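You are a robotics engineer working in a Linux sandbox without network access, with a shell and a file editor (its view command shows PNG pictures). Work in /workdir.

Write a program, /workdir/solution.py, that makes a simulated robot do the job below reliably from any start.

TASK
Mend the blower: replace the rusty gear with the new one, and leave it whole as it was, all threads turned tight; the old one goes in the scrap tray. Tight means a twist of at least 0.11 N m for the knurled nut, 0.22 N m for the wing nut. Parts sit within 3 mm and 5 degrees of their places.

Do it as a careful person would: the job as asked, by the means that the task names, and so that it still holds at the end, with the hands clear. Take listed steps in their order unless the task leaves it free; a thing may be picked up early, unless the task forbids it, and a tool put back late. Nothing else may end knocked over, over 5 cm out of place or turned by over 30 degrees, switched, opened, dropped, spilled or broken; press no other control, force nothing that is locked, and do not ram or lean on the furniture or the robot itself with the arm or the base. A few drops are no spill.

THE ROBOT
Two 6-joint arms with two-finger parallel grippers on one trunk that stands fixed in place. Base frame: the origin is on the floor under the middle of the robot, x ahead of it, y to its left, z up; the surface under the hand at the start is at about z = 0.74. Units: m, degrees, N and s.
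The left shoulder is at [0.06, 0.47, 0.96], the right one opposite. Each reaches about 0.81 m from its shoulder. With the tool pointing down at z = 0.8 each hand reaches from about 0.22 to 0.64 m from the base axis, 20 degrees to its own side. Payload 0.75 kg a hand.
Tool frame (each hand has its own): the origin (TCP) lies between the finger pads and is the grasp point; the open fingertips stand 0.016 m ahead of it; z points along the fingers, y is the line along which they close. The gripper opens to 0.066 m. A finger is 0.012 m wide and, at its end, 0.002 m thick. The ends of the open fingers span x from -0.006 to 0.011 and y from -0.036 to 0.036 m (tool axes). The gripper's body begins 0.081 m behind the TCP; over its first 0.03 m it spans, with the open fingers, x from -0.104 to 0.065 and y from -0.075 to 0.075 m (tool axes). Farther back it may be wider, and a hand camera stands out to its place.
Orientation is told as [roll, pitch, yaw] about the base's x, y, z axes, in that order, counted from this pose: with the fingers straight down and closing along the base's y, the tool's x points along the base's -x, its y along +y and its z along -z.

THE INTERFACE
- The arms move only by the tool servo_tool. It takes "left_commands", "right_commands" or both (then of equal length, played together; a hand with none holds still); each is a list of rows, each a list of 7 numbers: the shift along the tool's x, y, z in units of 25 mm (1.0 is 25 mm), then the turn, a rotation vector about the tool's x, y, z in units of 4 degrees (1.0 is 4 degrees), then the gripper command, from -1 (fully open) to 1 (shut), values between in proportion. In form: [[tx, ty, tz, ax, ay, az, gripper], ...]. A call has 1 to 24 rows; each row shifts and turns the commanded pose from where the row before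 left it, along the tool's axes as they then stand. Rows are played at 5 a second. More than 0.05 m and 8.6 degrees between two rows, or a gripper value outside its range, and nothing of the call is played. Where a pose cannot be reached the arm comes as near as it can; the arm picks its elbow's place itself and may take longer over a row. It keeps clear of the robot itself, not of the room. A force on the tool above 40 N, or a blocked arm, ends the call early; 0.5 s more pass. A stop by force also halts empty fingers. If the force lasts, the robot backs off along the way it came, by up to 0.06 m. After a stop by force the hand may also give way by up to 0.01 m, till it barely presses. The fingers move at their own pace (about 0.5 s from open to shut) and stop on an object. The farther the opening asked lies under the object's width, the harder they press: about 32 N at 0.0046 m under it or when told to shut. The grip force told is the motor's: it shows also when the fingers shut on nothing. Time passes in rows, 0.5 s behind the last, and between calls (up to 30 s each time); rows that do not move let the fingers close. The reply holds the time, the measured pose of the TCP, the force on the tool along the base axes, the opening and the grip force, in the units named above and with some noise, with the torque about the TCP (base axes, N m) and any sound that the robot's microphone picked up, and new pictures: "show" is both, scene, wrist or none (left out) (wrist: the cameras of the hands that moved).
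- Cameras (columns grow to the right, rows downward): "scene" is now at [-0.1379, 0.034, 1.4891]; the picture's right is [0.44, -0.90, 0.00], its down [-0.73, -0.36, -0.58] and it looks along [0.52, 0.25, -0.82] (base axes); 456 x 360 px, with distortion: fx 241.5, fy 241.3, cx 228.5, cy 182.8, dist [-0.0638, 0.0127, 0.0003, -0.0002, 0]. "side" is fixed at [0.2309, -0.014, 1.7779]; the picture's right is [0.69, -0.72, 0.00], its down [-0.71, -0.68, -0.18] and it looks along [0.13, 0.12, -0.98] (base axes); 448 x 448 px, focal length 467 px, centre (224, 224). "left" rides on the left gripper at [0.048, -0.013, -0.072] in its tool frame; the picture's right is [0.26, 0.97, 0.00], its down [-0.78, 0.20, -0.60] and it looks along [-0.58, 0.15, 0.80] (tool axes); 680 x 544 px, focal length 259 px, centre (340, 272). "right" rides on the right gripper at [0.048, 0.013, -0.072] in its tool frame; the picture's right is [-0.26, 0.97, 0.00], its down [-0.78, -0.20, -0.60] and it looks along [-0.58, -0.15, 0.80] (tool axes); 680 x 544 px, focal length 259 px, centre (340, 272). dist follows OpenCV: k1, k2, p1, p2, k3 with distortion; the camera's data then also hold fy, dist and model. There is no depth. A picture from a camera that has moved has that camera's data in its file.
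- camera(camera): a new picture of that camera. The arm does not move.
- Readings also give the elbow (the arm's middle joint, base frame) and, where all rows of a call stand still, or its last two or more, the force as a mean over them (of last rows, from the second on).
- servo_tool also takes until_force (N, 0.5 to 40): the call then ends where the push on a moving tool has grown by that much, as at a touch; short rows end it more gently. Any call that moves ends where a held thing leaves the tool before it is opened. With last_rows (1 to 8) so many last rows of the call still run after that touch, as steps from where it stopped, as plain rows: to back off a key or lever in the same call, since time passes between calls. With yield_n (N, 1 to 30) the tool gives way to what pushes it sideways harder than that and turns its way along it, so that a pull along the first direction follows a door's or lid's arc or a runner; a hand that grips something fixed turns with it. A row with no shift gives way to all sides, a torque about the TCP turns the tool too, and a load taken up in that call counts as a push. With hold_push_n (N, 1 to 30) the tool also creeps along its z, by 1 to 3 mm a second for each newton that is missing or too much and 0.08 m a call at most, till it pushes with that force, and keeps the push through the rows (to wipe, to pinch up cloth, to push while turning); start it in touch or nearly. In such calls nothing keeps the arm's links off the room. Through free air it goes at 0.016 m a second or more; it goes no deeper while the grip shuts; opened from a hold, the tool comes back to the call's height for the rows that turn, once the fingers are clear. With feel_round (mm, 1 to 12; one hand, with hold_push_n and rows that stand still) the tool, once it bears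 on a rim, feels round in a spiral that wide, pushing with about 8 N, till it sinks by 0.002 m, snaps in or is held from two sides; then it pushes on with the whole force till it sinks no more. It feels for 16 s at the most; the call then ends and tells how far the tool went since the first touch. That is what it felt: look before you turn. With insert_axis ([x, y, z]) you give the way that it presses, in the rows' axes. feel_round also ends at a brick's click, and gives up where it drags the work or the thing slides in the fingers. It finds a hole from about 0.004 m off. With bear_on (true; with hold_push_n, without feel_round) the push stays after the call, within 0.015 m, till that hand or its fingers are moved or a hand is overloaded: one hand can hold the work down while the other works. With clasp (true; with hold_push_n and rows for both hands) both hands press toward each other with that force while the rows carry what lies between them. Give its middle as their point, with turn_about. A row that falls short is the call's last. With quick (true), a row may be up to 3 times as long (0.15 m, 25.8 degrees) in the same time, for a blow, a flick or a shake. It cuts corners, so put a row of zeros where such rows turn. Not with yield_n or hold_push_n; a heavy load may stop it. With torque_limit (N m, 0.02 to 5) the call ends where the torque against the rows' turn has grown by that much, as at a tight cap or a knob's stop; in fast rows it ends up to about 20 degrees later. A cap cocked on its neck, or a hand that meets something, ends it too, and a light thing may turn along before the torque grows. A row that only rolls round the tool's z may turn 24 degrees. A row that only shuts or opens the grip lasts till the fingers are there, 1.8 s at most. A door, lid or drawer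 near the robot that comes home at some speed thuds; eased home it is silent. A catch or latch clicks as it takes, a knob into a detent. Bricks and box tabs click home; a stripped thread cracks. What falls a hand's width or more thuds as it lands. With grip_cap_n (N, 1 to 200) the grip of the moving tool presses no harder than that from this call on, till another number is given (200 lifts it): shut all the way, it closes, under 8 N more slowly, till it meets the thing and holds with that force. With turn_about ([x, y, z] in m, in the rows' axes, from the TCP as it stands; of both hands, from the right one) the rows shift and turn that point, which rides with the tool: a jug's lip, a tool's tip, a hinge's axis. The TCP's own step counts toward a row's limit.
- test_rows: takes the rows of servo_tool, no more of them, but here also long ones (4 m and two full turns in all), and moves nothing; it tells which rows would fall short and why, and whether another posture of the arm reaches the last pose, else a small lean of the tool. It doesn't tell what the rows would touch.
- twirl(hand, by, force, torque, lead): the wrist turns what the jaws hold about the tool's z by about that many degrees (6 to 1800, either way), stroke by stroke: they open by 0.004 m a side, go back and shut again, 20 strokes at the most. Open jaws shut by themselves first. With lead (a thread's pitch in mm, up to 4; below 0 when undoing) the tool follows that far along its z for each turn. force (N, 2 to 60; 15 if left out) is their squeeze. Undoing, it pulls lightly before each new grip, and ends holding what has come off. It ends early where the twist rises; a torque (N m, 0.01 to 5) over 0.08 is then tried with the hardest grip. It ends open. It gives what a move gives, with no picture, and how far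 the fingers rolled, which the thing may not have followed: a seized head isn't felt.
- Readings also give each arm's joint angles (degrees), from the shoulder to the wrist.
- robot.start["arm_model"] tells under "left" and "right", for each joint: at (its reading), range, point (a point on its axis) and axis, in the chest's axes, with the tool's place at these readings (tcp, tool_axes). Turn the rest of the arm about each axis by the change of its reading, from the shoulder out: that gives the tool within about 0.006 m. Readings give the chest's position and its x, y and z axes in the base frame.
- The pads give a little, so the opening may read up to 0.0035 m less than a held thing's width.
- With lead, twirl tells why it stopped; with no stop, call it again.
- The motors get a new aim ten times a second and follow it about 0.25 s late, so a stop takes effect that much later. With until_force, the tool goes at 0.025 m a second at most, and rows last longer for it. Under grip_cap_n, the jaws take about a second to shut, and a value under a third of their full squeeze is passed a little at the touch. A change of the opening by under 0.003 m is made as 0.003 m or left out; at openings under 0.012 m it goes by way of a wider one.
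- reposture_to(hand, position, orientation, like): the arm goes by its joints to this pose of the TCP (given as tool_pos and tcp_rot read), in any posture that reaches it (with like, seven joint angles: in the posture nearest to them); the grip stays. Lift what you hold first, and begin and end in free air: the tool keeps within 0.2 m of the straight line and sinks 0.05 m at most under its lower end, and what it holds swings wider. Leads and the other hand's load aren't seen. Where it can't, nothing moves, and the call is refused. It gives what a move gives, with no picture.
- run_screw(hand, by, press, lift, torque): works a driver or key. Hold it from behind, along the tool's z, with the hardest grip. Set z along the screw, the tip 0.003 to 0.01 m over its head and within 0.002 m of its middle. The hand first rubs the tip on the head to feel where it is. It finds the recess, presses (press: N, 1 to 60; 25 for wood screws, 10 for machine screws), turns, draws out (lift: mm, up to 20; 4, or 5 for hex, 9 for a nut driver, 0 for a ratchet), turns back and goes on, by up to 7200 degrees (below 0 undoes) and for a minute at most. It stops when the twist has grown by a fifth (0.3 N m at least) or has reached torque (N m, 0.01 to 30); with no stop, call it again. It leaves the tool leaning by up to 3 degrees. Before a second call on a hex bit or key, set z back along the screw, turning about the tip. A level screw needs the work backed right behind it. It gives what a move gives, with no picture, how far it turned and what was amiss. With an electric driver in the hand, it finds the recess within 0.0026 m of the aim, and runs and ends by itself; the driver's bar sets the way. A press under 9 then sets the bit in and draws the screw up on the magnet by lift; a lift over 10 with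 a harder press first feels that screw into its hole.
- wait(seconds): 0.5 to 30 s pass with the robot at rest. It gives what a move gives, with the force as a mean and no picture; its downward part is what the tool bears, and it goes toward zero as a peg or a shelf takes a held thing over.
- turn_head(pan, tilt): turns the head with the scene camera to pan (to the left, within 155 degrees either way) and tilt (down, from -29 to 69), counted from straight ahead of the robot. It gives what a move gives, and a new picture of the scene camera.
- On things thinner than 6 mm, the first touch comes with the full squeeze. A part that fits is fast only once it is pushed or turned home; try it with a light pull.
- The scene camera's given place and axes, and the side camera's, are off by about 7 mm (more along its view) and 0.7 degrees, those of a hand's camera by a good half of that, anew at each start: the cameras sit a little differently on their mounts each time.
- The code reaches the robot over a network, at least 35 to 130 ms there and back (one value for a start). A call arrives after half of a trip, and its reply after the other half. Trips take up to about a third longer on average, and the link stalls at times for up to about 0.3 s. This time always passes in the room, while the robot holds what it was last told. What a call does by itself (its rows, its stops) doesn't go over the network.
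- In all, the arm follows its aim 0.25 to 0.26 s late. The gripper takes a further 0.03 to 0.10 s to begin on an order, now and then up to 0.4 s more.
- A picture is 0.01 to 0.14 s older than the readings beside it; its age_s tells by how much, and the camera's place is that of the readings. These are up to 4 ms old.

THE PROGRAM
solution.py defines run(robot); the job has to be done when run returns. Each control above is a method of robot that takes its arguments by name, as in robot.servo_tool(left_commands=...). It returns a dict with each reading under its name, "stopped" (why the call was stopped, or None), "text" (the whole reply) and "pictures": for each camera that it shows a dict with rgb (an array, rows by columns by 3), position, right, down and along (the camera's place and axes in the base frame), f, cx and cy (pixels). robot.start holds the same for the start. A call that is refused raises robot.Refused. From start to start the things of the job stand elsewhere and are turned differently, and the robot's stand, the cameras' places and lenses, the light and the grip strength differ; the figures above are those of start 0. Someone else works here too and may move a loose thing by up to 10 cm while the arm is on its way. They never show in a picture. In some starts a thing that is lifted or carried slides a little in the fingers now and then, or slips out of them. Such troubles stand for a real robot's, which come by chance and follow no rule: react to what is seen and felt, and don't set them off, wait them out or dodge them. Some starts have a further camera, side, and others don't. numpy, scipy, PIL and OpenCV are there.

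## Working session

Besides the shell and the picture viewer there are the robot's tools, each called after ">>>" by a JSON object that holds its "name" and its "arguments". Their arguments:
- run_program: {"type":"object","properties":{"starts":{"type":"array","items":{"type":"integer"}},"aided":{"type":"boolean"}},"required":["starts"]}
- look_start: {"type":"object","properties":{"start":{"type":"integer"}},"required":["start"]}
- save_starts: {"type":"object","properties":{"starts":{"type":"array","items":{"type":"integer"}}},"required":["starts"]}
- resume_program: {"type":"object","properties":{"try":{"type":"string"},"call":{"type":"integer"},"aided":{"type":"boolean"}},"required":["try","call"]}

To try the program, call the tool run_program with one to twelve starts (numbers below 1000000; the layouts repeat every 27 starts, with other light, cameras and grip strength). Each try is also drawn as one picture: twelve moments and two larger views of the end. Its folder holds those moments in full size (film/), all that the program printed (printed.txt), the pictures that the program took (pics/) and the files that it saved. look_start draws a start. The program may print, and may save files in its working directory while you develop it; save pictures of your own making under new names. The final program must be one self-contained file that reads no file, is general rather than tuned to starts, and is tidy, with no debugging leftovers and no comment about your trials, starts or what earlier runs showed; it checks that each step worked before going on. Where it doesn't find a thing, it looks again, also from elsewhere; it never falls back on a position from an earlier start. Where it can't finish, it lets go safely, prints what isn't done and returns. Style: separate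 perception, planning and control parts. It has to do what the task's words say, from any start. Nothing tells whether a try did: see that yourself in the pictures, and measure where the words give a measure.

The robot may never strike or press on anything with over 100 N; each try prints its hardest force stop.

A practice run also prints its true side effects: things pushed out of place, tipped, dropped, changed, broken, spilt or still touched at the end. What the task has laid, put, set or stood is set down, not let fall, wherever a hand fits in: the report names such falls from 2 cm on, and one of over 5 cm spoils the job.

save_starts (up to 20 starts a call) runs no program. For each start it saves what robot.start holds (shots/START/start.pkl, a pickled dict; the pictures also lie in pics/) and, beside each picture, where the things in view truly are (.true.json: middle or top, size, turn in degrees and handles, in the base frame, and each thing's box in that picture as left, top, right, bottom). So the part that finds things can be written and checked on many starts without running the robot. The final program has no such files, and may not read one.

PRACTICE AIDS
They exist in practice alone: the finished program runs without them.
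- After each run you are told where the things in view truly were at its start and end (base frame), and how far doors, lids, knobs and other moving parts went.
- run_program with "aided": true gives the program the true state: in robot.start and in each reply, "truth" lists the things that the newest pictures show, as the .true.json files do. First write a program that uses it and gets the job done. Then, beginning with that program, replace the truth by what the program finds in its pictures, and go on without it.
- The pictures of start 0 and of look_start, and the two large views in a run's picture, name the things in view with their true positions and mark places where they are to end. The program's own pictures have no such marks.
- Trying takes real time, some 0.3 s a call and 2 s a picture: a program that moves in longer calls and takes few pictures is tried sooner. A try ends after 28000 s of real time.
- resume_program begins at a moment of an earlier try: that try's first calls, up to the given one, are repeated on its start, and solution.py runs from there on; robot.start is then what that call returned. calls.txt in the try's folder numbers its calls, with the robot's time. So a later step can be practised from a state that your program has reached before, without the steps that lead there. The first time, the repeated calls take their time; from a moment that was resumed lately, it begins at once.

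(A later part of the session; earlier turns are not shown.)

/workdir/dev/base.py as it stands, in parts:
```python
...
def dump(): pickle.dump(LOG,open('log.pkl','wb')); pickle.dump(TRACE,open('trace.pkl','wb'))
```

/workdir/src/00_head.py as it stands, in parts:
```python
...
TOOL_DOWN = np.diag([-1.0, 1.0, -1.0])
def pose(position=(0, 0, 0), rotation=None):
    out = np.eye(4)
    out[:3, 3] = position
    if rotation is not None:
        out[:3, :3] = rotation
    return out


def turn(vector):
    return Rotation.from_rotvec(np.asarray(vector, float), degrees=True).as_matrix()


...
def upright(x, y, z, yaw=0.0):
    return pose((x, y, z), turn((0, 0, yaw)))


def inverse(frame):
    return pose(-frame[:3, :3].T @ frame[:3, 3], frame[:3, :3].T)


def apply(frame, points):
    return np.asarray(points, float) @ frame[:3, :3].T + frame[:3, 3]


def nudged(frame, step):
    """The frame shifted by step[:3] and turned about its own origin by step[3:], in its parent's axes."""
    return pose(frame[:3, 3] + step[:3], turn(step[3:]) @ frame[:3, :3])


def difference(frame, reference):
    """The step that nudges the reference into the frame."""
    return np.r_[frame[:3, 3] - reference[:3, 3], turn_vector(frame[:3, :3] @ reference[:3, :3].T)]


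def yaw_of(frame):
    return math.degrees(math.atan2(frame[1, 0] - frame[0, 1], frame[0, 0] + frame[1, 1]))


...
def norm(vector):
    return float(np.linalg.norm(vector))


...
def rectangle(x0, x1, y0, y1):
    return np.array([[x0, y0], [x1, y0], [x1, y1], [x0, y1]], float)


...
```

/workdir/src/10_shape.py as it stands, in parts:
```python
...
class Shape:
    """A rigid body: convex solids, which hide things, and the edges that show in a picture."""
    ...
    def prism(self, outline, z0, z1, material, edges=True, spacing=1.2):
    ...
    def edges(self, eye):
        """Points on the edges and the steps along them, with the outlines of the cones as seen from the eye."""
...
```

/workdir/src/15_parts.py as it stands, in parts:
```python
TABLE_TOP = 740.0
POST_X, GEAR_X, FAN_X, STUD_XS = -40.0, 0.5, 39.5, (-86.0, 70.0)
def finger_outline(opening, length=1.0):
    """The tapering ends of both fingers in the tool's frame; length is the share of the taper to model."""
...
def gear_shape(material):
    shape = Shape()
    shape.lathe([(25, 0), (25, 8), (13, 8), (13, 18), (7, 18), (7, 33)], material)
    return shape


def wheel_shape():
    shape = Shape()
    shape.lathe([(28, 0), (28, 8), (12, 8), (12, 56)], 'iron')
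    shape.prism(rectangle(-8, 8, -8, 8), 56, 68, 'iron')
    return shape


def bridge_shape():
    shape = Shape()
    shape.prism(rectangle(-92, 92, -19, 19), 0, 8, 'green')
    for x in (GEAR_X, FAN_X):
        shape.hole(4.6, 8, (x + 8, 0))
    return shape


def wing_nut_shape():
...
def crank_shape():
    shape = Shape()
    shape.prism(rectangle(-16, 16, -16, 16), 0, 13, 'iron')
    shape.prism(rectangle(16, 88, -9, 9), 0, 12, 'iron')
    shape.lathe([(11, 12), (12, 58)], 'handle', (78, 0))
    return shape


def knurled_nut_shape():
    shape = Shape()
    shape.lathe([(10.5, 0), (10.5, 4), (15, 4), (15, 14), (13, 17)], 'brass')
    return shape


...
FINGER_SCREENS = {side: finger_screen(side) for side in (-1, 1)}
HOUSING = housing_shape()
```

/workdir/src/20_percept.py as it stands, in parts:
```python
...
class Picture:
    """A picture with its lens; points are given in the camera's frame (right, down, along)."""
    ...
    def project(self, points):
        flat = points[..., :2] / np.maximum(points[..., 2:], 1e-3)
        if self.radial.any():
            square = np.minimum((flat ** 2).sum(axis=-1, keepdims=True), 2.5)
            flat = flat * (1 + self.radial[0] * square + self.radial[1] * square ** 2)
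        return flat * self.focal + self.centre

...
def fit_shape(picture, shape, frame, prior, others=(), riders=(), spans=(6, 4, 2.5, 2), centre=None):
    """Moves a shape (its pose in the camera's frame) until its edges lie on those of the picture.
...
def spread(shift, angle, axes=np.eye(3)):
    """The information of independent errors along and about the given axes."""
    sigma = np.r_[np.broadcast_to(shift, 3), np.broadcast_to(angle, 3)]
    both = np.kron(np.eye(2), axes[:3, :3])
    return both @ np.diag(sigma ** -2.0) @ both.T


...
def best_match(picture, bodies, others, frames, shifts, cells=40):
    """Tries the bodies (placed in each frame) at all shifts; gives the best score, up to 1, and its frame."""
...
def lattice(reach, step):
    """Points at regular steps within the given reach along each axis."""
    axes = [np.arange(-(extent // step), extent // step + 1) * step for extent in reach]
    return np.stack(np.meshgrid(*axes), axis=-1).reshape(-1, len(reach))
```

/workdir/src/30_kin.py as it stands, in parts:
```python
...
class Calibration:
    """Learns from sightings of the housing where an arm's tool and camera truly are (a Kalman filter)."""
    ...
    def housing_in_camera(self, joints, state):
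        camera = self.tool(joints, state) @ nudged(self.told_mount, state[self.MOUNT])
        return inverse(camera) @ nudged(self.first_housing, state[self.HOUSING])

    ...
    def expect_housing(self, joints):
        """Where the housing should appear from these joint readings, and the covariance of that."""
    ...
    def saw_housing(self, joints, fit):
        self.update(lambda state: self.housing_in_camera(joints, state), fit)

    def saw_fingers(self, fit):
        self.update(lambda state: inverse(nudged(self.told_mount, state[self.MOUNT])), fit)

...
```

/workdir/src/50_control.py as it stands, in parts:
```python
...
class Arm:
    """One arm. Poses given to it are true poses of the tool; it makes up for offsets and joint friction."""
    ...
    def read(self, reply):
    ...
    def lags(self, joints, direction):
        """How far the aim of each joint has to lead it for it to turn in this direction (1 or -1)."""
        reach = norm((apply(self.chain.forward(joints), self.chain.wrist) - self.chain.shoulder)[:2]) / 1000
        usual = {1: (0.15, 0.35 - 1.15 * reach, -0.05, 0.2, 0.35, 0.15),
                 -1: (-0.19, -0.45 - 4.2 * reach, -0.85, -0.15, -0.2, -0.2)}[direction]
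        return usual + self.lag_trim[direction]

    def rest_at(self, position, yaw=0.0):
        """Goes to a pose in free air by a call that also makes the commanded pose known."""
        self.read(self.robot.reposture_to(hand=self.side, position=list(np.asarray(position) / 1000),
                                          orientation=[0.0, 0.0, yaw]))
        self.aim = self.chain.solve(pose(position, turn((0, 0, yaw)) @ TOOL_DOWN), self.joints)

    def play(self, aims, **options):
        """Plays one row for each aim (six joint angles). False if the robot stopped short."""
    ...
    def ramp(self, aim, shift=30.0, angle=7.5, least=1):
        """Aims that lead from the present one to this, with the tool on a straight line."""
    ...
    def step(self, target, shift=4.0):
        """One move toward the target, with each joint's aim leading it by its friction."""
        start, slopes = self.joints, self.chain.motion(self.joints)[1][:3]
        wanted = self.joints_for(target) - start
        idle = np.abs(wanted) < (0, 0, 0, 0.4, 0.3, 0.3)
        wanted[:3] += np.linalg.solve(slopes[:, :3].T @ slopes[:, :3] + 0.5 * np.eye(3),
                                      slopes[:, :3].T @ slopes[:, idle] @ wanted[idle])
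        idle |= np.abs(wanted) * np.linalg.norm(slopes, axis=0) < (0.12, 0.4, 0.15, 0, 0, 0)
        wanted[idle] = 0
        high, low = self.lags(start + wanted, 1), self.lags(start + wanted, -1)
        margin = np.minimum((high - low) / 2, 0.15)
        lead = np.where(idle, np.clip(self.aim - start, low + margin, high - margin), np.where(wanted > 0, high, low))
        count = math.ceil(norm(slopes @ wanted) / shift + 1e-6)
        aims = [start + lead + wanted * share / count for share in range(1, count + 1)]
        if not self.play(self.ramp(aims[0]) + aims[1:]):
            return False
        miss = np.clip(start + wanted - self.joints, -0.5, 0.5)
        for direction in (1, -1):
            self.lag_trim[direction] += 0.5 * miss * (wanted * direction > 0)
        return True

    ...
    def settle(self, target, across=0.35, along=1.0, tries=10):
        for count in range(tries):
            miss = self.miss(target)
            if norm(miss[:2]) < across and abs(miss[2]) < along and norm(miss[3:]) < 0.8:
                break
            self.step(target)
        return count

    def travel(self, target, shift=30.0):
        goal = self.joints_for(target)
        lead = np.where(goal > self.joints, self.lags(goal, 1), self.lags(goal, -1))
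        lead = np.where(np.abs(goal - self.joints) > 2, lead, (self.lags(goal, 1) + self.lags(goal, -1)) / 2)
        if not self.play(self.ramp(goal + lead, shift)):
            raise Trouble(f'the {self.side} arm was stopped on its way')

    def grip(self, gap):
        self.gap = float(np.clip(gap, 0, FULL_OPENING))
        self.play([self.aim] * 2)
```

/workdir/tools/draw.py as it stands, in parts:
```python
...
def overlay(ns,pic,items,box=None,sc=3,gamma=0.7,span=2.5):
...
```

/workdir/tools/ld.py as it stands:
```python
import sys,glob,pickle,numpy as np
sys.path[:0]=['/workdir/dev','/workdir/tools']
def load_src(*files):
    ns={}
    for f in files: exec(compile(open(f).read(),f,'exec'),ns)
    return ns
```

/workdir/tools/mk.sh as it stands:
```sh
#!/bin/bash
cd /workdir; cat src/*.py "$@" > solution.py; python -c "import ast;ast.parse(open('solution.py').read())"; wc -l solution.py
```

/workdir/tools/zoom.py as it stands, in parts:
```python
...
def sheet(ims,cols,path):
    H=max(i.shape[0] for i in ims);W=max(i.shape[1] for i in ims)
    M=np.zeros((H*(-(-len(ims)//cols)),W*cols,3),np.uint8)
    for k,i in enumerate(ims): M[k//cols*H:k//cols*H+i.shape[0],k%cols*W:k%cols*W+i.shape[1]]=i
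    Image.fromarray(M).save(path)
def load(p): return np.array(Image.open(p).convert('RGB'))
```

View /workdir/start0/pics/000_scene.png

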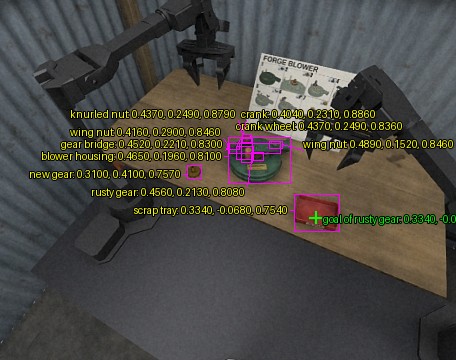

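View /workdir/start0/pics/000_left.png

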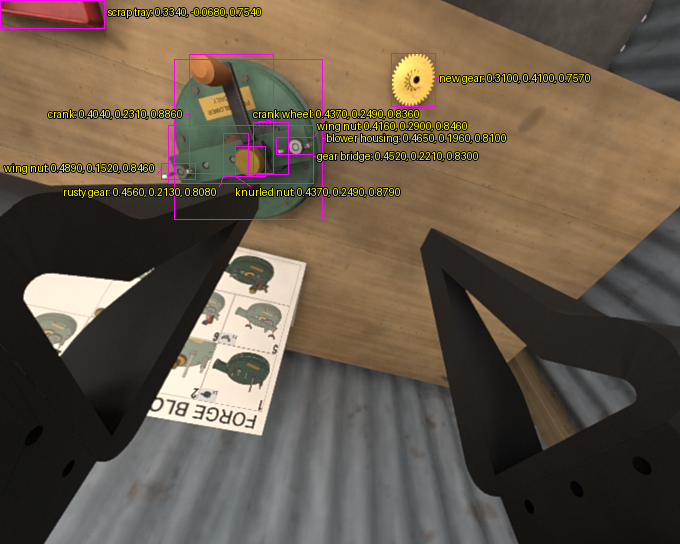

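```bash
cd /workdir && cat runs/010_start4/printed.txt; cat tools/summ.py; ls out | head -50; ls runs/005_start4; cat shots/4/pics/000_scene.true.json | head -c 3000
```

```text
r 340 [9, 1, 2, 7] [0.11 0.33 0.25 0.29] 
  lat [0.3 0.5 1.1 0.4 0.4 0.2 0.1 0.3 2.4 0.8 1.1 0.3 0.3 0.5 0.3 0.5] 
  z   [-0.  -0.9 -0.7  0.5 -0.7 -0.5 -0.1  0.1 -0.1 -0.7  0.3 -0.2 -0.4  0.6  0.8  0.4] rot 0.5
r 450 [1, 2, 1, 9] [0.14 0.35 0.09 0.3 ] 
  lat [0.2 0.6 0.3 0.4 0.1 0.2 0.1 0.5 0.2 0.4 0.2 0.4 0.2 0.6 0.7 0.3] 
  z   [-0.7  0.7  0.5 -0.9  0.1 -0.   0.2 -0.4  0.  -0.6 -0.6  0.7  0.8 -1.4  0.9 -0.8] rot 0.4
r 530 [9, 1, 2, 3] [0.17 0.3  0.33 0.22] 
  lat [0.7 1.2 0.5 0.3 0.5 0.8 0.3 0.2 0.6 1.2 0.3 0.6 1.1 1.6 0.3 0.5] 
  z   [-0.1  0.   0.5  0.3 -0.3 -0.8  0.5  0.7  1.5 -1.4  0.4 -0.6 -1.5 -0.2  0.1  0.5] rot 0.4
r 585 [9, 4, 9, 1] [0.7  0.29 0.95 0.15] 
  lat [1.8 2.5 0.5 0.4 0.7 0.5 0.1 0.4 0.6 1.1 1.6 0.6 1.1 1.1 1.4 1.3] 
  z   [ 2.2  2.   0.7 -0.9 -1.   1.   2.5 -3.6  0.   3.6  3.1 -2.4 -0.4 -0.9 -1.2  4.7] rot 0.6
{1: array([-0.09,  0.13, -0.7 ,  0.14,  0.1 ,  0.16]), -1: array([ 0.09,  0.02, -0.49, -0.16,  0.51,  0.17])}
l 340 [4, 2, 0, 3] [0.33 0.29 0.19 0.17] 
  lat [0.9 1.2 0.7 0.2 1.1 0.3 0.2 1.1 0.4 0.4 1.  0.5 0.3 0.1 0.8 0.9] 
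  z   [ 0.2  0.1 -0.8  0.2 -0.1 -0.5 -0.3  1.2  0.5  0.8  0.1 -0.2 -0.1  0.6 -0.7  0.3] rot 0.4
l 450 [5, 3, 9, 9] [0.13 0.31 0.98 0.42] 
  lat [1.5 0.2 0.7 1.  1.4 0.7 1.2 0.2 1.6 0.9 1.  0.3 0.7 0.1 0.2 0.8] 
  z   [ 1.2 -0.1 -0.2 -0.7 -0.5 -1.   0.1 -0.2  0.2 -0.3 -0.2  0.1  0.5  0.4  0.6 -0.2] rot 0.5
l 530 [9, 9, 6, 3] [0.16 1.13 0.23 0.33] 
  lat [1.4 0.8 0.2 0.6 0.4 0.6 0.3 0.6 1.1 1.1 0.5 1.1 0.6 0.8 1.  0.7] 
  z   [ 1.4  0.4  0.5 -0.4  0.9 -0.4  0.5  1.  -2.3 -0.7 -1.2 -0.6  1.4  0.2 -2.8 -0.5] rot 0.4
l 585 [9, 3, 9, 9] [0.47 0.19 0.73 1.81] 
  lat [1.4 1.3 1.  0.9 1.4 0.5 0.5 1.  0.9 0.6 0.4 1.3 0.7 0.4 0.2 0.4] 
  z   [ 0.2 -3.   5.3 -2.   4.   0.4 -2.4  1.3  3.4  0.1  1.2 -3.7 -3.7  0.2  2.1  1.5] rot 0.5
{1: array([-0.06, -0.1 ,  0.49,  0.04, -0.25,  0.2 ]), -1: array([ 0.04, -0.52,  0.37, -0.1 , -0.13, -0.  ])}
import json,pickle,glob,numpy as np
for s in range(27):
    d=pickle.load(open(f'shots/{s}/start.pkl','rb'))
    T={}
    for c in ['scene','left','right','side']:
        try: t=json.load(open(f'shots/{s}/pics/000_{c}.true.json'))
        except: continue
        for th in t['things']:
            T[(th['name'],tuple(th.get('centre',th.get('top'))))]=th
    print(s,list(d['pictures']),d['left_tool_pos'],d['right_tool_pos'],d['head pan, tilt'])
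    for (n,c),th in sorted(T.items()):
        if n=='tray':continue
        print('    ',n,c,th['size'],th['yaw'],th.get('tilt'),th.get('foot_top_z'))
F4.pkl
F4b.pkl
FG.pkl
G.pkl
V4.pkl
a.png
m_left.png
m_scene.png
m_side.png
summ.txt
calls.txt
film
film.png
log.pkl
pics
printed.txt
sfm.pkl
solution.py
trace.pkl
v
{"time_s": 0.0, "things": [{"name": "blower housing", "centre": [0.404, 0.052, 0.81], "size": [0.252, 0.212, 0.14], "yaw": -86.0, "tilt": 0, "foot_top_z": [0.74, 0.88], "box": [164, 167, 217, 210]}, {"name": "new gear", "centre": [0.505, 0.27, 0.757], "size": [0.053, 0.053, 0.033], "yaw": -135.0, "tilt": 0, "foot_top_z": [0.74, 0.773], "box": [142, 176, 153, 185]}, {"name": "crank wheel", "centre": [0.399, 0.112, 0.836], "size": [0.059, 0.059, 0.068], "yaw": -86.0, "tilt": 0, "foot_top_z": [0.802, 0.87], "box": [170, 180, 185, 191]}, {"name": "gear bridge", "centre": [0.402, 0.08, 0.83], "size": [0.184, 0.038, 0.008], "yaw": -86.0, "tilt": 0, "foot_top_z": [0.826, 0.834], "box": [162, 172, 205, 189]}, {"name": "crank", "centre": [0.361, 0.11, 0.886], "size": [0.106, 0.032, 0.058], "yaw": -176.0, "tilt": 3, "foot_top_z": [0.855, 0.917], "box": [170, 173, 179, 195]}, {"name": "knurled nut", "centre": [0.399, 0.112, 0.879], "size": [0.03, 0.03, 0.017], "yaw": -86.0, "tilt": 0, "foot_top_z": [0.871, 0.888], "box": [169, 171, 177, 178]}, {"name": "wing nut", "centre": [0.396, 0.158, 0.846], "size": [0.044, 0.019, 0.024], "yaw": -86.0, "tilt": 0, "foot_top_z": [0.834, 0.858], "box": [159, 179, 169, 185]}, {"name": "wing nut", "centre": [0.407, 0.003, 0.846], "size": [0.044, 0.019, 0.024], "yaw": -86.0, "tilt": 0, "foot_top_z": [0.834, 0.858], "box": [196, 171, 205, 177]}, {"name": "rusty gear", "centre": [0.402, 0.072, 0.808], "size": [0.053, 0.053, 0.033], "yaw": -86.0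, "tilt": 0, "foot_top_z": [0.792, 0.825], "box": [183, 183, 193, 190]}, {"name": "tray", "top": [0.409, -0.175, 0.744], "size": [0.134, 0.094], "yaw": -80.0}, {"name": "scrap tray", "centre": [0.409, -0.175, 0.754], "size": [0.14, 0.1, 0.028], "yaw": -80.0, "tilt": 0, "foot_top_z": [0.74, 0.768], "box": [223, 168, 258, 193]}]}
```

```bash
cd /workdir && cat > src/35_world.py <<'EOF'


class Part:
    """A part: it rests at a place in the housing's frame, or an arm holds it at a pose in the tool's frame."""

    def __init__(self, name, shape, seat, period):
        self.name, self.shape, self.seat, self.period = name, shape, seat, period
        self.place, self.holder, self.in_hand = seat, None, None


class View:
    """A hand camera's picture, with the poses (in the camera's frame) at which things should appear."""

    def __init__(self, arm, picture, parts):
        self.arm, self.picture, self.parts = arm, picture, parts
        self.joints, self.opening = arm.joints, arm.opening

    @property
    def tool(self):
        return inverse(self.arm.calibration.mount)

    @property
    def housing(self):
        return self.arm.calibration.housing_in_camera(self.joints, self.arm.calibration.state)

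    def frame_of(self, part):
        return self.tool @ part.in_hand if part.holder else self.housing @ part.place

    def resting(self, but=None):
        return [(part.shape, part.place) for part in self.parts
                if part is not but and not part.holder and part.place is not None]

    def carried(self, but=None):
        fingers = [(FINGER_SCREENS[side], self.tool @ pose((0, side * self.opening / 2, 0))) for side in (-1, 1)]
        return fingers + [(part.shape, self.frame_of(part)) for part in self.parts
                          if part is not but and part.holder is self.arm]

    def around(self, part):
        housing = self.housing
        return [(shape, housing @ place) for shape, place in [(HOUSING, np.eye(4))] + self.resting(part)] \
            + self.carried(part)

    def sight_fingers(self):
        """Learns how the camera sits on the gripper."""
        told = inverse(self.arm.calibration.told_mount)
        _, guess = best_match(self.picture, [(finger_outline(self.opening, 0.35), np.eye(4))], [], [told],
                              lattice((12, 12, 14), 1), 70)
        fit = fit_shape(self.picture, finger_outline(self.opening), guess, spread(4, 0.3),
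                        [(BACKDROP, np.eye(4))], centre=told)
        if fit.support > 0.85:
            self.arm.calibration.saw_fingers(fit)
        return fit.support > 0.85

    def sight_housing(self):
        """Learns where the camera is from the housing's edges. False if they were not found."""
        calibration = self.arm.calibration
        expected, covariance = calibration.expect_housing(self.joints)
        guess, spans = expected, (4, 2.5, 2)
        if np.trace(covariance[:3, :3]) > 8 ** 2:
            bodies = [(HOUSING, np.eye(4))] + self.resting()
            _, guess = best_match(self.picture, bodies, self.carried(),
                                  [expected @ upright(0, 0, 0, yaw) for yaw in range(-16, 17, 4)],
                                  lattice((60, 60, 24), 3) @ expected[:3, :3].T)
        if np.trace(covariance[:3, :3]) > 2 ** 2:
            spans = (8, 6, 4, 3, 2.5, 2)
        fit = fit_shape(self.picture, HOUSING, guess, np.linalg.inv(4 * covariance), self.carried(),
                        self.resting(), spans, expected)
        self.last = (fit, expected)
        if fit.support > 0.6:
            calibration.saw_housing(self.joints, fit)
        return fit.support > 0.6


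def find_housing(picture, parts):
    """A rough pose of the assembled blower, from the head camera."""
    camera = inverse(picture.told)
    bodies = [(HOUSING, np.eye(4))] + [(part.shape, part.place) for part in parts if part.place is not None]
    score, frame = best_match(picture, bodies, [], [camera @ upright(420, 0, TABLE_TOP, yaw) for yaw in range(0, 360, 12)],
                              lattice((250, 500, 0), 8) @ camera[:3, :3].T)
    return picture.told @ frame if score > 0.3 else None


def backdrop():
    shape = Shape()
    shape.prism(rectangle(-600, 600, -600, 600), 200, 210, 'hole', edges=False)
    return shape


BACKDROP = backdrop()
EOF
cat > dev/x0.py <<'EOF'

import pickle, time, os
np.set_printoptions(precision=2, suppress=True, linewidth=200)
LOG = []
def make_parts():
    return dict(
        knurl=Part('knurled nut', knurled_nut_shape(), upright(POST_X, 0, 131), 0),
        crank=Part('crank', crank_shape(), upright(POST_X, 0, 117, -90), 360),
        wing0=Part('wing nut', wing_nut_shape(), upright(STUD_XS[0], 0, 94), 180),
        wing1=Part('wing nut', wing_nut_shape(), upright(STUD_XS[1], 0, 94), 180),
        bridge=Part('gear bridge', bridge_shape(), upright(-8, 0, 86), 360),
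        wheel=Part('crank wheel', wheel_shape(), upright(POST_X, 0, 62), 90),
        old=Part('rusty gear', gear_shape('rust'), upright(GEAR_X, 0, 52), 0))

class X:
    def __init__(s, robot, state=None):
        s.robot = robot; s.P = make_parts()
        if state:
            d = pickle.load(open(state, 'rb'))
            st = robot.start
            class R: pass
            r = R(); r.start = dict(st); r.start['arm_model'] = d['arm_model']; r.start['chest position'] = d['chest']
            s.A = A = Arm(r, 'left'); A.robot = robot; s.arm_model = d['arm_model']; s.chest = d['chest']
            A.calibration = Calibration(A.chain, d['mount'], d['housing'])
            A.calibration.state, A.calibration.covariance = d['state'], d['cov']
            A.aim, A.gap, A.lag_trim = d['aim'], d['gap'], d['trim']
            for k, (place, held, ih) in d['parts'].items():
                s.P[k].place, s.P[k].holder, s.P[k].in_hand = place, A if held else None, ih
            return
        s.arm_model = robot.start['arm_model']; s.chest = robot.start['chest position']
        H = find_housing(Picture(robot.start['pictures']['scene']), s.P.values())
        R = Arm(robot, 'right'); R.rest_at((300, -450, 1080))
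        s.A = A = Arm(robot, 'left')
        A.calibration = Calibration(A.chain, inverse(A.told) @ Picture(robot.start['pictures']['left']).told, H)
        A.rest_at((350, 400, 1080))
        s.look(False).sight_fingers()
        for dx, dy, z, yaw in ((-20, 20, 300, -30), (-40, 60, 240, 20), (-20, 0, 220, -70), (0, 40, 210, -30)):
            H = A.calibration.housing
            A.travel(pose(H[:3, 3] + (dx, dy, z), turn((0, 0, yaw)) @ TOOL_DOWN)); s.look()
    def save(s, name):
        A = s.A; c = A.calibration
        pickle.dump(dict(arm_model=s.arm_model, chest=s.chest, mount=c.told_mount, housing=c.first_housing, state=c.state, cov=c.covariance, aim=A.aim, gap=A.gap, trim=A.lag_trim,
                         parts={k: (p.place, bool(p.holder), p.in_hand) for k, p in s.P.items()}), open(name + '.state', 'wb'))
        print('SAVED', name, 't', A.reply['time_s'])
        pickle.dump(LOG, open('log.pkl', 'wb'))
    def look(s, sight=True, tag=''):
        A = s.A; r = s.robot.camera(camera='left'); s.truth = r.get('truth')
        v = View(A, Picture(r['pictures']['left']), list(s.P.values()))
        if sight:
            v.sight_housing(); f, e = v.last
            print('  view', len(LOG), tag, 'sup %.2f len %d' % (f.support, f.length), difference(f.pose, e))
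        LOG.append(dict(tag=tag, pic=r['pictures']['left'], housing=v.housing, tool=v.tool, opening=A.opening, joints=A.joints, truth=s.truth,
                        parts={k: (p.place, bool(p.holder), p.in_hand) for k, p in s.P.items()}))
        return v
    def tr(s, name):
        t = s.truth if isinstance(s.truth, list) else (s.truth or {}).get('things', [])
        return [(x.get('centre'), x.get('yaw'), x.get('tilt'), x.get('foot_top_z')) for x in t if x['name'] == name]
    def T(s, x, y, z, yaw):
        """tool pose: position in the housing frame, yaw in the world."""
        H = s.A.calibration.housing
        return pose(apply(H, (x, y, z)), turn((0, 0, yaw)) @ TOOL_DOWN)
    def where(s):
        A = s.A; t = inverse(A.calibration.housing) @ A.tool
        return 'tool %s yaw %.1f roll %.1f op %.1f sq %.1f F %s Tq %s' % (t[:3, 3], yaw_of(A.tool @ pose(rotation=TOOL_DOWN)), A.joints[5], A.opening, A.squeeze, A.force.round(1), A.torque)
    def glide(s, T, step=4):
        A = s.A; a = A.tool; n = max(1, int(norm(T[:3, 3] - a[:3, 3]) / step + .5))
        for k in range(1, n + 1):
            t = T.copy(); t[2, 3] = a[2, 3] + (T[2, 3] - a[2, 3]) * k / n
            A.step(t)
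EOF
cat > dev/x1.py <<'EOF'

def run(robot):
    x = X(robot); A = x.A
    print(A.calibration.state)
    x.save('a')
    A.grip(46)
    T = x.T(POST_X, 0, 185, -30); A.travel(T); A.settle(T); x.look()
    T = x.T(POST_X, 0, 170, -30); A.settle(T); x.look()
    T = x.T(POST_X, 0, 150, -30); x.glide(T); A.settle(T); x.look(); print(x.where())
    x.save('b')
    A.grip(0); print(x.where()); x.look(); print(x.tr('knurled nut'), x.tr('crank'))
    for k in range(8):
        aim = A.aim.copy(); aim[5] -= A.chain.roll_sign * (4 if k < 4 else 40)
        A.play(A.ramp(aim)); x.look(False); print(x.where(), x.tr('knurled nut'), x.tr('crank'))
    print(A.reply['text'])
    x.save('c')
EOF
python - <<'EOF'
import re
s=open('/workdir/src/50_control.py').read()
s=s.replace("self.lag_trim[direction] += 0.5 * miss * (wanted * direction > 0)","self.lag_trim[direction] = np.clip(self.lag_trim[direction] + 0.2 * miss * (wanted * direction > 0), -0.3, 0.3)")
open('/workdir/src/50_control.py','w').write(s)
EOF
tools/mk.sh dev/x0.py dev/x1.py
```

```text
946 solution.py
```

>>> {"name": "run_program", "arguments": {"starts": [4], "aided": true}}

```text
start 4: the program ran to its end; ended at 51 s after 49 calls; force stops 0; side effects: fb knob is still touched; picture: runs/011_start4/film.png
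truly, at the start (base frame, m): blower housing middle [0.404, 0.052, 0.81], turned -86.0 degrees; new gear middle [0.505, 0.27, 0.757], turned -135.0 degrees; crank wheel middle [0.399, 0.112, 0.836], turned -86.0 degrees; gear bridge middle [0.402, 0.08, 0.83], turned -86.0 degrees; crank middle [0.361, 0.11, 0.886], turned -176.0 degrees; knurled nut middle [0.399, 0.112, 0.879], turned -86.0 degrees; wing nut middle [0.396, 0.158, 0.846], turned -86.0 degrees; wing nut middle [0.407, 0.003, 0.846], turned -86.0 degrees; rusty gear middle [0.402, 0.072, 0.808], turned -86.0 degrees; tray top [0.409, -0.175, 0.744], turned -80.0 degrees; scrap tray middle [0.409, -0.175, 0.754], turned -80.0 degrees
truly, at the end (base frame, m): blower housing middle [0.404, 0.053, 0.81], turned -86.0 degrees; new gear middle [0.505, 0.27, 0.757], turned -135.0 degrees; crank wheel middle [0.399, 0.112, 0.836], turned -86.0 degrees; gear bridge middle [0.402, 0.08, 0.83], turned -86.0 degrees; crank middle [0.361, 0.11, 0.885], turned -175.0 degrees; knurled nut middle [0.399, 0.112, 0.88], turned 74.0 degrees; wing nut middle [0.396, 0.158, 0.846], turned -86.0 degrees; wing nut middle [0.407, 0.003, 0.846], turned -86.0 degrees; rusty gear middle [0.402, 0.072, 0.808], turned -86.0 degrees; tray top [0.409, -0.175, 0.744], turned -80.0 degrees; blower leaflet middle [0.673, 0.203, 0.873], turned -95.0 degrees; scrap tray middle [0.409, -0.175, 0.754], turned -80.0 degrees
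871, 0.888])] [([0.361, 0.11, 0.886], -176.0, 3, [0.854, 0.917])]
tool [-40.17   0.08 149.55] yaw -23.2 roll 22.5 op 28.7 sq 32.7 F [  9.4 -12.1   0.1] Tq [ 0.18 -0.01 -0.23] [([0.399, 0.112, 0.88], -79.0, 0, [0.871, 0.888])] [([0.361, 0.11, 0.886], -176.0, 3, [0.854, 0.917])]
tool [-40.16   0.07 149.64] yaw -18.9 roll 26.8 op 28.7 sq 33.5 F [ 4.8 -6.3 -2.6] Tq [-0.02 -0.02 -0.2 ] [([0.399, 0.112, 0.88], -75.0, 0, [0.871, 0.888])] [([0.361, 0.11, 0.886], -176.0, 3, [0.854, 0.917])]
tool [-40.26   0.09 149.65] yaw -14.8 roll 30.9 op 28.7 sq 33.0 F [ 4.  -5.5 -1.3] Tq [-0.08 -0.22 -0.23] [([0.399, 0.112, 0.88], -71.0, 0, [0.871, 0.888])] [([0.361, 0.11, 0.886], -176.0, 3, [0.854, 0.917])]
tool [-40.37   0.01 149.77] yaw 25.7 roll 71.3 op 28.7 sq 33.3 F [ 8.2 -8.7 -0.3] Tq [-0.04 -0.01 -0.04] [([0.399, 0.112, 0.88], -30.0, 0, [0.871, 0.888])] [([0.361, 0.11, 0.886], -175.0, 3, [0.854, 0.918])]
tool [-40.47  -0.08 149.98] yaw 65.8 roll 111.4 op 28.7 sq 32.4 F [ 0.6 -0.9 -4.6] Tq [-0.18 -0.25 -0.1 ] [([0.399, 0.112, 0.88], 10.0, 0, [0.871, 0.888])] [([0.361, 0.11, 0.885], -175.0, 3, [0.853, 0.918])]
tool [-40.43   0.04 150.03] yaw 105.9 roll 151.4 op 28.7 sq 32.5 F [ 3.2 -5.7 -2.1] Tq [-0.06 -0.12 -0.09] [([0.399, 0.112, 0.88], 50.0, 0, [0.871, 0.888])] [([0.361, 0.11, 0.885], -175.0, 4, [0.853, 0.918])]
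tool [-40.38   0.03 150.27] yaw 129.7 roll 174.9 op 28.7 sq 33.1 F [ 2.9 -5.6 -2.6] Tq [ 0.04 -0.42 -0.07] [([0.399, 0.112, 0.88], 74.0, 0, [0.872, 0.889])] [([0.361, 0.11, 0.885], -175.0, 4, [0.853, 0.918])]
time_s: 50.5
left_tool_pos: [0.4044, 0.115, 0.8878]
left_tcp_rot: [-4.0, -2.1, 126.2]
left_wrist_force: [2.9, -5.6, -2.6]
left_wrist_torque: [0.04, -0.42, -0.07]
left_opening: 0.0287
left_finger_force: 33.1
left_joint angles: [47.6, 33.3, 0.0, 74.4, -4.4, 74.0, 174.9]
left_elbow: [0.2051, 0.312, 1.178]
left hand out of reach, approached as far as the arm can: row 5 (row 5: joint 6 at its end (1 is at the shoulder); short by 0.001 m and 6.0 degrees)
right_tool_pos: [0.3005, -0.4503, 1.0756]
right_tcp_rot: [-0.1, 0.9, 0.0]
right_wrist_force: [1.9, 0.9, 0.5]
right_wrist_torque: [0.01, 0.03, -0.05]
right_opening: 0.0661
right_finger_force: 0.0
right_joint angles: [4.7, -21.6, 0.0, 108.9, 0.0, 93.7, 4.6]
right_elbow: [0.0048, -0.475, 1.2611]
left joints allow a turn about the tool's z of: [350.0, 0.0]
chest position: [0.0, -0.0002, 0.9601]
chest axes: [[1.0, 0.0, -0.0001], [0.0, 1.0, 0.0001], [0.0001, -0.0001, 1.0]]
head pan, tilt: [-11.5, 53.5]
SAVED c t 50.5
```

```bash
cd /workdir && head -30 runs/011_start4/printed.txt; ls runs/011_start4; cat > tools/show.py <<'EOF'
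# show.py run out [idx...] : overlays of the current model on logged views
import sys,pickle,glob,numpy as np
sys.path.insert(0,'/workdir/tools')
from ld import load_src; from draw import overlay; from zoom import sheet,zoom
def NS(): return load_src(*sorted(glob.glob('/workdir/src/*.py')),'/workdir/dev/x0.py')
def bodies(ns,e):
    P=ns['make_parts'](); B={'housing':(ns['HOUSING'],e['housing'])}
    for k,(place,held,ih) in e['parts'].items():
        if held: B[k]=(P[k].shape,e['tool']@ih)
        elif place is not None: B[k]=(P[k].shape,e['housing']@place)
    F=[(ns['FINGER_SCREENS'][s],e['tool']@ns['pose']((0,s*e['opening']/2,0))) for s in(-1,1)]
    return B,F
def draw(ns,e,only=None,sc=640,box=None,raw=False):
    pic=ns['Picture'](e['pic']); B,F=bodies(ns,e)
    it=[(s,f,[b for j,b in B.items() if j!=k]+F) for k,(s,f) in B.items() if not only or k in only]
    if raw:
        if box is None:
            P=np.vstack([pic.project(ns['apply'](f,s.corners)) for s,f,o in it]); l,t=np.maximum(P.min(0)-15,0).astype(int); r,b=np.minimum(P.max(0)+15,[680,544]).astype(int); box=(l,t,r,b)
        it=[]
    return overlay(ns,pic,it,box,sc)
if __name__=='__main__':
    ns=NS(); L=pickle.load(open(sys.argv[1]+'/log.pkl','rb')); a=sys.argv[2:]
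    only=[x for x in a if not x.lstrip('-').isdigit() and '=' not in x and x!='raw']; kw=dict(x.split('=') for x in a if '=' in x)
    box=tuple(int(v) for v in kw['box'].split(',')) if 'box' in kw else None
    ims=[draw(ns,L[int(i)],only,int(kw.get('sc',640)),box,'raw' in a) for i in a if i.lstrip('-').isdigit()]
    sheet(ims,int(kw.get('cols',2)),'/workdir/out/a.png')
EOF
python tools/show.py runs/011_start4 4 5 6 7 8 16 cols=3 sc=600
```

```text
  view 1  sup 0.91 len 785 [35.46  7.    8.22 -1.6   1.63  6.74]
  view 2  sup 0.90 len 717 [ 2.45 -1.55  0.33  0.2   0.53 -0.05]
  view 3  sup 0.90 len 943 [ 0.95  0.19 -0.02  0.07  0.09  0.24]
  view 4  sup 0.93 len 954 [ 0.39 -0.25 -0.1   0.06  0.1  -0.12]
[-0.25 -0.13 -0.45  5.09 -1.17  2.04  0.06 -0.    0.01 -0.   -0.01  0.03 -0.04 -0.04 -1.25 -0.55 -2.09  0.28 -0.11 -0.2  -4.53 -4.79 -0.    0.   -0.   -2.97]
SAVED a t 22.7
  view 5  sup 0.94 len 1000 [ 0.35  0.42 -0.34  0.05  0.04 -0.07]
  view 6  sup 0.92 len 958 [ 0.49  0.18  0.15  0.02  0.1  -0.05]
  view 7  sup 0.92 len 942 [ 0.15 -0.37  0.02  0.09  0.03 -0.01]
tool [-40.04  -0.08 149.47] yaw -29.9 roll 15.7 op 45.8 sq 0.0 F [ 7.8 -9.5 -2.3] Tq [-0.13 -0.12 -0.01]
SAVED b t 38.3
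tool [-40.22   0.06 149.6 ] yaw -29.8 roll 15.7 op 28.7 sq 33.7 F [  8.9 -13.4   0.5] Tq [0.23 0.03 0.06]
  view 8  sup 0.94 len 905 [-0.05 -0.05 -0.08  0.05 -0.   -0.06]
[([0.399, 0.112, 0.88], -86.0, 0, [0.871, 0.888])] [([0.361, 0.11, 0.886], -176.0, 3, [0.855, 0.917])]
tool [-40.26   0.09 149.55] yaw -26.8 roll 18.8 op 28.7 sq 32.9 F [ 11.9 -13.2  -0.7] Tq [ 0.14  0.27 -0.21] [([0.399, 0.112, 0.88], -83.0, 0, [0.871, 0.888])] [([0.361, 0.11, 0.886], -176.0, 3, [0.854, 0.917])]
tool [-40.17   0.08 149.55] yaw -23.2 roll 22.5 op 28.7 sq 32.7 F [  9.4 -12.1   0.1] Tq [ 0.18 -0.01 -0.23] [([0.399, 0.112, 0.88], -79.0, 0, [0.871, 0.888])] [([0.361, 0.11, 0.886], -176.0, 3, [0.854, 0.917])]
tool [-40.16   0.07 149.64] yaw -18.9 roll 26.8 op 28.7 sq 33.5 F [ 4.8 -6.3 -2.6] Tq [-0.02 -0.02 -0.2 ] [([0.399, 0.112, 0.88], -75.0, 0, [0.871, 0.888])] [([0.361, 0.11, 0.886], -176.0, 3, [0.854, 0.917])]
tool [-40.26   0.09 149.65] yaw -14.8 roll 30.9 op 28.7 sq 33.0 F [ 4.  -5.5 -1.3] Tq [-0.08 -0.22 -0.23] [([0.399, 0.112, 0.88], -71.0, 0, [0.871, 0.888])] [([0.361, 0.11, 0.886], -176.0, 3, [0.854, 0.917])]
tool [-40.37   0.01 149.77] yaw 25.7 roll 71.3 op 28.7 sq 33.3 F [ 8.2 -8.7 -0.3] Tq [-0.04 -0.01 -0.04] [([0.399, 0.112, 0.88], -30.0, 0, [0.871, 0.888])] [([0.361, 0.11, 0.886], -175.0, 3, [0.854, 0.918])]
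tool [-40.47  -0.08 149.98] yaw 65.8 roll 111.4 op 28.7 sq 32.4 F [ 0.6 -0.9 -4.6] Tq [-0.18 -0.25 -0.1 ] [([0.399, 0.112, 0.88], 10.0, 0, [0.871, 0.888])] [([0.361, 0.11, 0.885], -175.0, 3, [0.853, 0.918])]
tool [-40.43   0.04 150.03] yaw 105.9 roll 151.4 op 28.7 sq 32.5 F [ 3.2 -5.7 -2.1] Tq [-0.06 -0.12 -0.09] [([0.399, 0.112, 0.88], 50.0, 0, [0.871, 0.888])] [([0.361, 0.11, 0.885], -175.0, 4, [0.853, 0.918])]
tool [-40.38   0.03 150.27] yaw 129.7 roll 174.9 op 28.7 sq 33.1 F [ 2.9 -5.6 -2.6] Tq [ 0.04 -0.42 -0.07] [([0.399, 0.112, 0.88], 74.0, 0, [0.872, 0.889])] [([0.361, 0.11, 0.885], -175.0, 4, [0.853, 0.918])]
time_s: 50.5
left_tool_pos: [0.4044, 0.115, 0.8878]
left_tcp_rot: [-4.0, -2.1, 126.2]
left_wrist_force: [2.9, -5.6, -2.6]
left_wrist_torque: [0.04, -0.42, -0.07]
left_opening: 0.0287
left_finger_force: 33.1
left_joint angles: [47.6, 33.3, 0.0, 74.4, -4.4, 74.0, 174.9]
a.state
b.state
c.state
calls.txt
film
film.png
log.pkl
pics
printed.txt
solution.py
```

View /workdir/out/a.png

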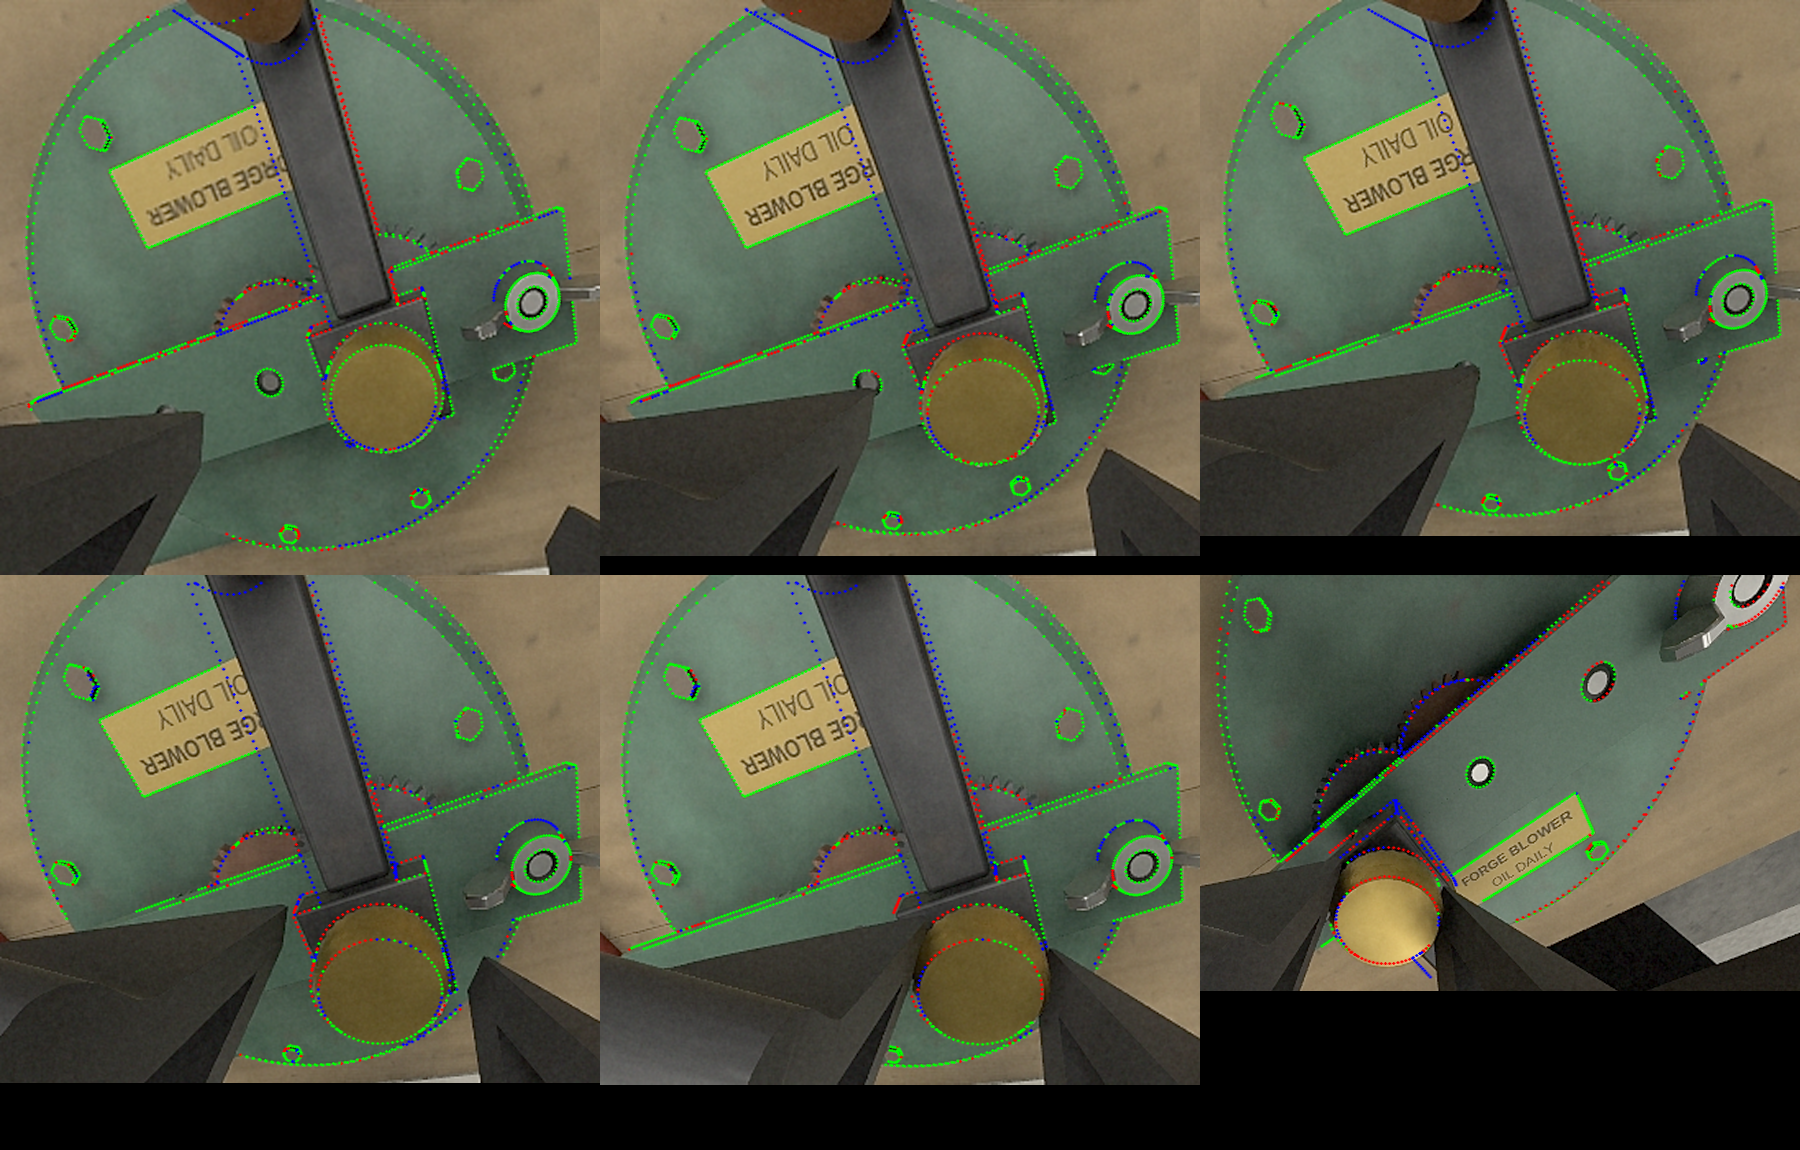

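```bash
cd /workdir && tail -3 runs/011_start4/calls.txt; cat > dev/x2.py <<'EOF'

def run(robot):
    x = X(robot, '/workdir/runs/011_start4/c.state'); A = x.A
    for k in range(8):
        r = robot.twirl(hand='left', by=-180, force=15, lead=-1.5); A.read(r); A.aim = A.joints
        print([l for l in r['text'].split('\n') if not l.startswith(('left_', 'right_', 'chest', 'head'))])
        x.look(False); print(x.where(), x.tr('knurled nut'))
        if A.opening < 31: break
    x.save('d')
EOF
tools/mk.sh dev/x0.py dev/x2.py
```

```text
47 48.9 s camera
48 50.5 s servo_tool
49 50.5 s camera
939 solution.py
```

>>> {"name": "resume_program", "arguments": {"try": "runs/011_start4", "call": 49, "aided": true}}

```text
start 4: the program ran to its end; ended at 276 s after 12 calls; force stops 0; side effects: fb bridge is still touched; fb crank is still touched; picture: runs/012_start4/film.png
truly, at the start (base frame, m): blower housing middle [0.404, 0.052, 0.81], turned -86.0 degrees; new gear middle [0.505, 0.27, 0.757], turned -135.0 degrees; crank wheel middle [0.399, 0.112, 0.836], turned -86.0 degrees; gear bridge middle [0.402, 0.08, 0.83], turned -86.0 degrees; crank middle [0.361, 0.11, 0.886], turned -176.0 degrees; knurled nut middle [0.399, 0.112, 0.879], turned -86.0 degrees; wing nut middle [0.396, 0.158, 0.846], turned -86.0 degrees; wing nut middle [0.407, 0.003, 0.846], turned -86.0 degrees; rusty gear middle [0.402, 0.072, 0.808], turned -86.0 degrees; tray top [0.409, -0.175, 0.744], turned -80.0 degrees; scrap tray middle [0.409, -0.175, 0.754], turned -80.0 degrees
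truly, at the end (base frame, m): blower housing middle [0.404, 0.053, 0.81], turned -86.0 degrees; new gear middle [0.505, 0.27, 0.757], turned -135.0 degrees; crank wheel middle [0.4, 0.113, 0.836], turned -132.0 degrees; gear bridge middle [0.402, 0.081, 0.83], turned -86.0 degrees; crank middle [0.372, 0.139, 0.886], turned 138.0 degrees; knurled nut middle [0.399, 0.113, 0.88], turned 73.0 degrees; wing nut middle [0.396, 0.158, 0.846], turned -86.0 degrees; wing nut middle [0.407, 0.003, 0.846], turned -86.0 degrees; rusty gear middle [0.402, 0.072, 0.808], turned -86.0 degrees; tray top [0.409, -0.175, 0.744], turned -80.0 degrees; blower leaflet middle [0.673, 0.203, 0.873], turned -95.0 degrees; scrap tray middle [0.409, -0.175, 0.754], turned -80.0 degrees
['time_s: 117.3', 'fingers rolled: -3.0', 'strokes: 3']
tool [-42.49   4.78 113.  ] yaw 131.3 roll 175.1 op 65.5 sq 0.1 F [-5.   4.9  2. ] Tq [-0.23 -0.09 -0.01] [([0.399, 0.112, 0.88], 74.0, 0, [0.872, 0.889])]
['time_s: 160.9', 'fingers rolled: 0.0', 'strokes: 0', 'stopped: the grip shut on nothing']
tool [-38.24   4.84 109.08] yaw 131.6 roll 174.7 op 42.7 sq 13.8 F [-1.9 -2.  -2.2] Tq [ 0.16 -0.33 -0.06] [([0.399, 0.112, 0.88], 74.0, 0, [0.872, 0.889])]
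['time_s: 163.2', 'fingers rolled: 0.0', 'strokes: 0', 'stopped: the jaws are shut, and hold nothing']
tool [-37.09   5.51 109.71] yaw 131.2 roll 174.8 op 41.3 sq 14.2 F [-2.3 -1.5 -3. ] Tq [ 0.35 -0.24 -0.15] [([0.399, 0.112, 0.88], 74.0, 0, [0.872, 0.889])]
['time_s: 232.2', 'fingers rolled: -3.0', 'strokes: 3']
tool [-35.1    8.13 109.08] yaw 130.8 roll 173.6 op 66.1 sq 0.1 F [-1.4  1.1  0.7] Tq [-0.24 -0.1  -0.03] [([0.399, 0.112, 0.88], 74.0, 0, [0.872, 0.889])]
['time_s: 273.4', 'fingers rolled: 0.0', 'strokes: 0', 'stopped: the grip shut on nothing']
tool [-32.77   9.09 110.49] yaw 126.8 roll 169.4 op 31.1 sq 13.4 F [  7.7 -10.2   1.4] Tq [ 0.4  -0.2  -0.05] [([0.399, 0.112, 0.88], 73.0, 0, [0.872, 0.889])]
['time_s: 275.6', 'fingers rolled: 0.0', 'strokes: 0', 'stopped: the jaws are shut, and hold nothing']
tool [-30.91   9.74 110.45] yaw 127.1 roll 170.1 op 29.4 sq 13.7 F [ 6.3 -8.8  1.1] Tq [ 0.18 -0.25  0.04] [([0.399, 0.113, 0.88], 73.0, 0, [0.872, 0.889])]
SAVED d t 275.6
```

```bash
cd /workdir && cat >> dev/x0.py <<'EOF'
    def roll(s, to, rate=24, **kw):
        A = s.A; n = max(1, math.ceil(abs(to - A.aim[5]) / rate)); a0 = A.aim.copy()
        return A.play([a0 + np.r_[0, 0, 0, 0, 0, (to - a0[5]) * k / n] for k in range(1, n + 1)], **kw)
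    def extra(s):
        return [l for l in s.A.reply['text'].split('\n') if not l.startswith(('left_', 'right_', 'chest', 'head', 'time'))]
EOF
cat > dev/x2.py <<'EOF'

def run(robot):
    x = X(robot, '/workdir/runs/011_start4/c.state'); A = x.A
    A.aim = A.aim + (A.lags(A.joints, 1) + A.lags(A.joints, -1)) / 2; A.aim[5] = 174
    for k in range(8):
        A.grip(40); x.roll(-170); x.look(); 
        T = x.T(POST_X, 0, 150.5 + 1.4 * k, 0); T[:3, :3] = turn((0, 0, yaw_of(A.tool @ pose(rotation=TOOL_DOWN)))) @ TOOL_DOWN; A.settle(T)
        A.grip(0); print(x.where()); x.roll(170)
        x.look(); print(x.where(), x.tr('knurled nut'), x.extra())
        T0 = A.tool; aim = A.aim.copy()
        A.step(nudged(T0, np.r_[0, 0, 3, 0, 0, 0])); print('pull', x.where())
        if A.tool[2, 3] - T0[2, 3] > 1.5:
            x.look(); print(x.tr('knurled nut'), x.tr('crank'), x.tr('crank wheel'), x.tr('blower housing'))
        if A.tool[2, 3] - T0[2, 3] > 2.3: break
        A.play([aim])
    x.save('d')
EOF
tools/mk.sh dev/x0.py dev/x2.py
```

```text
951 solution.py
```

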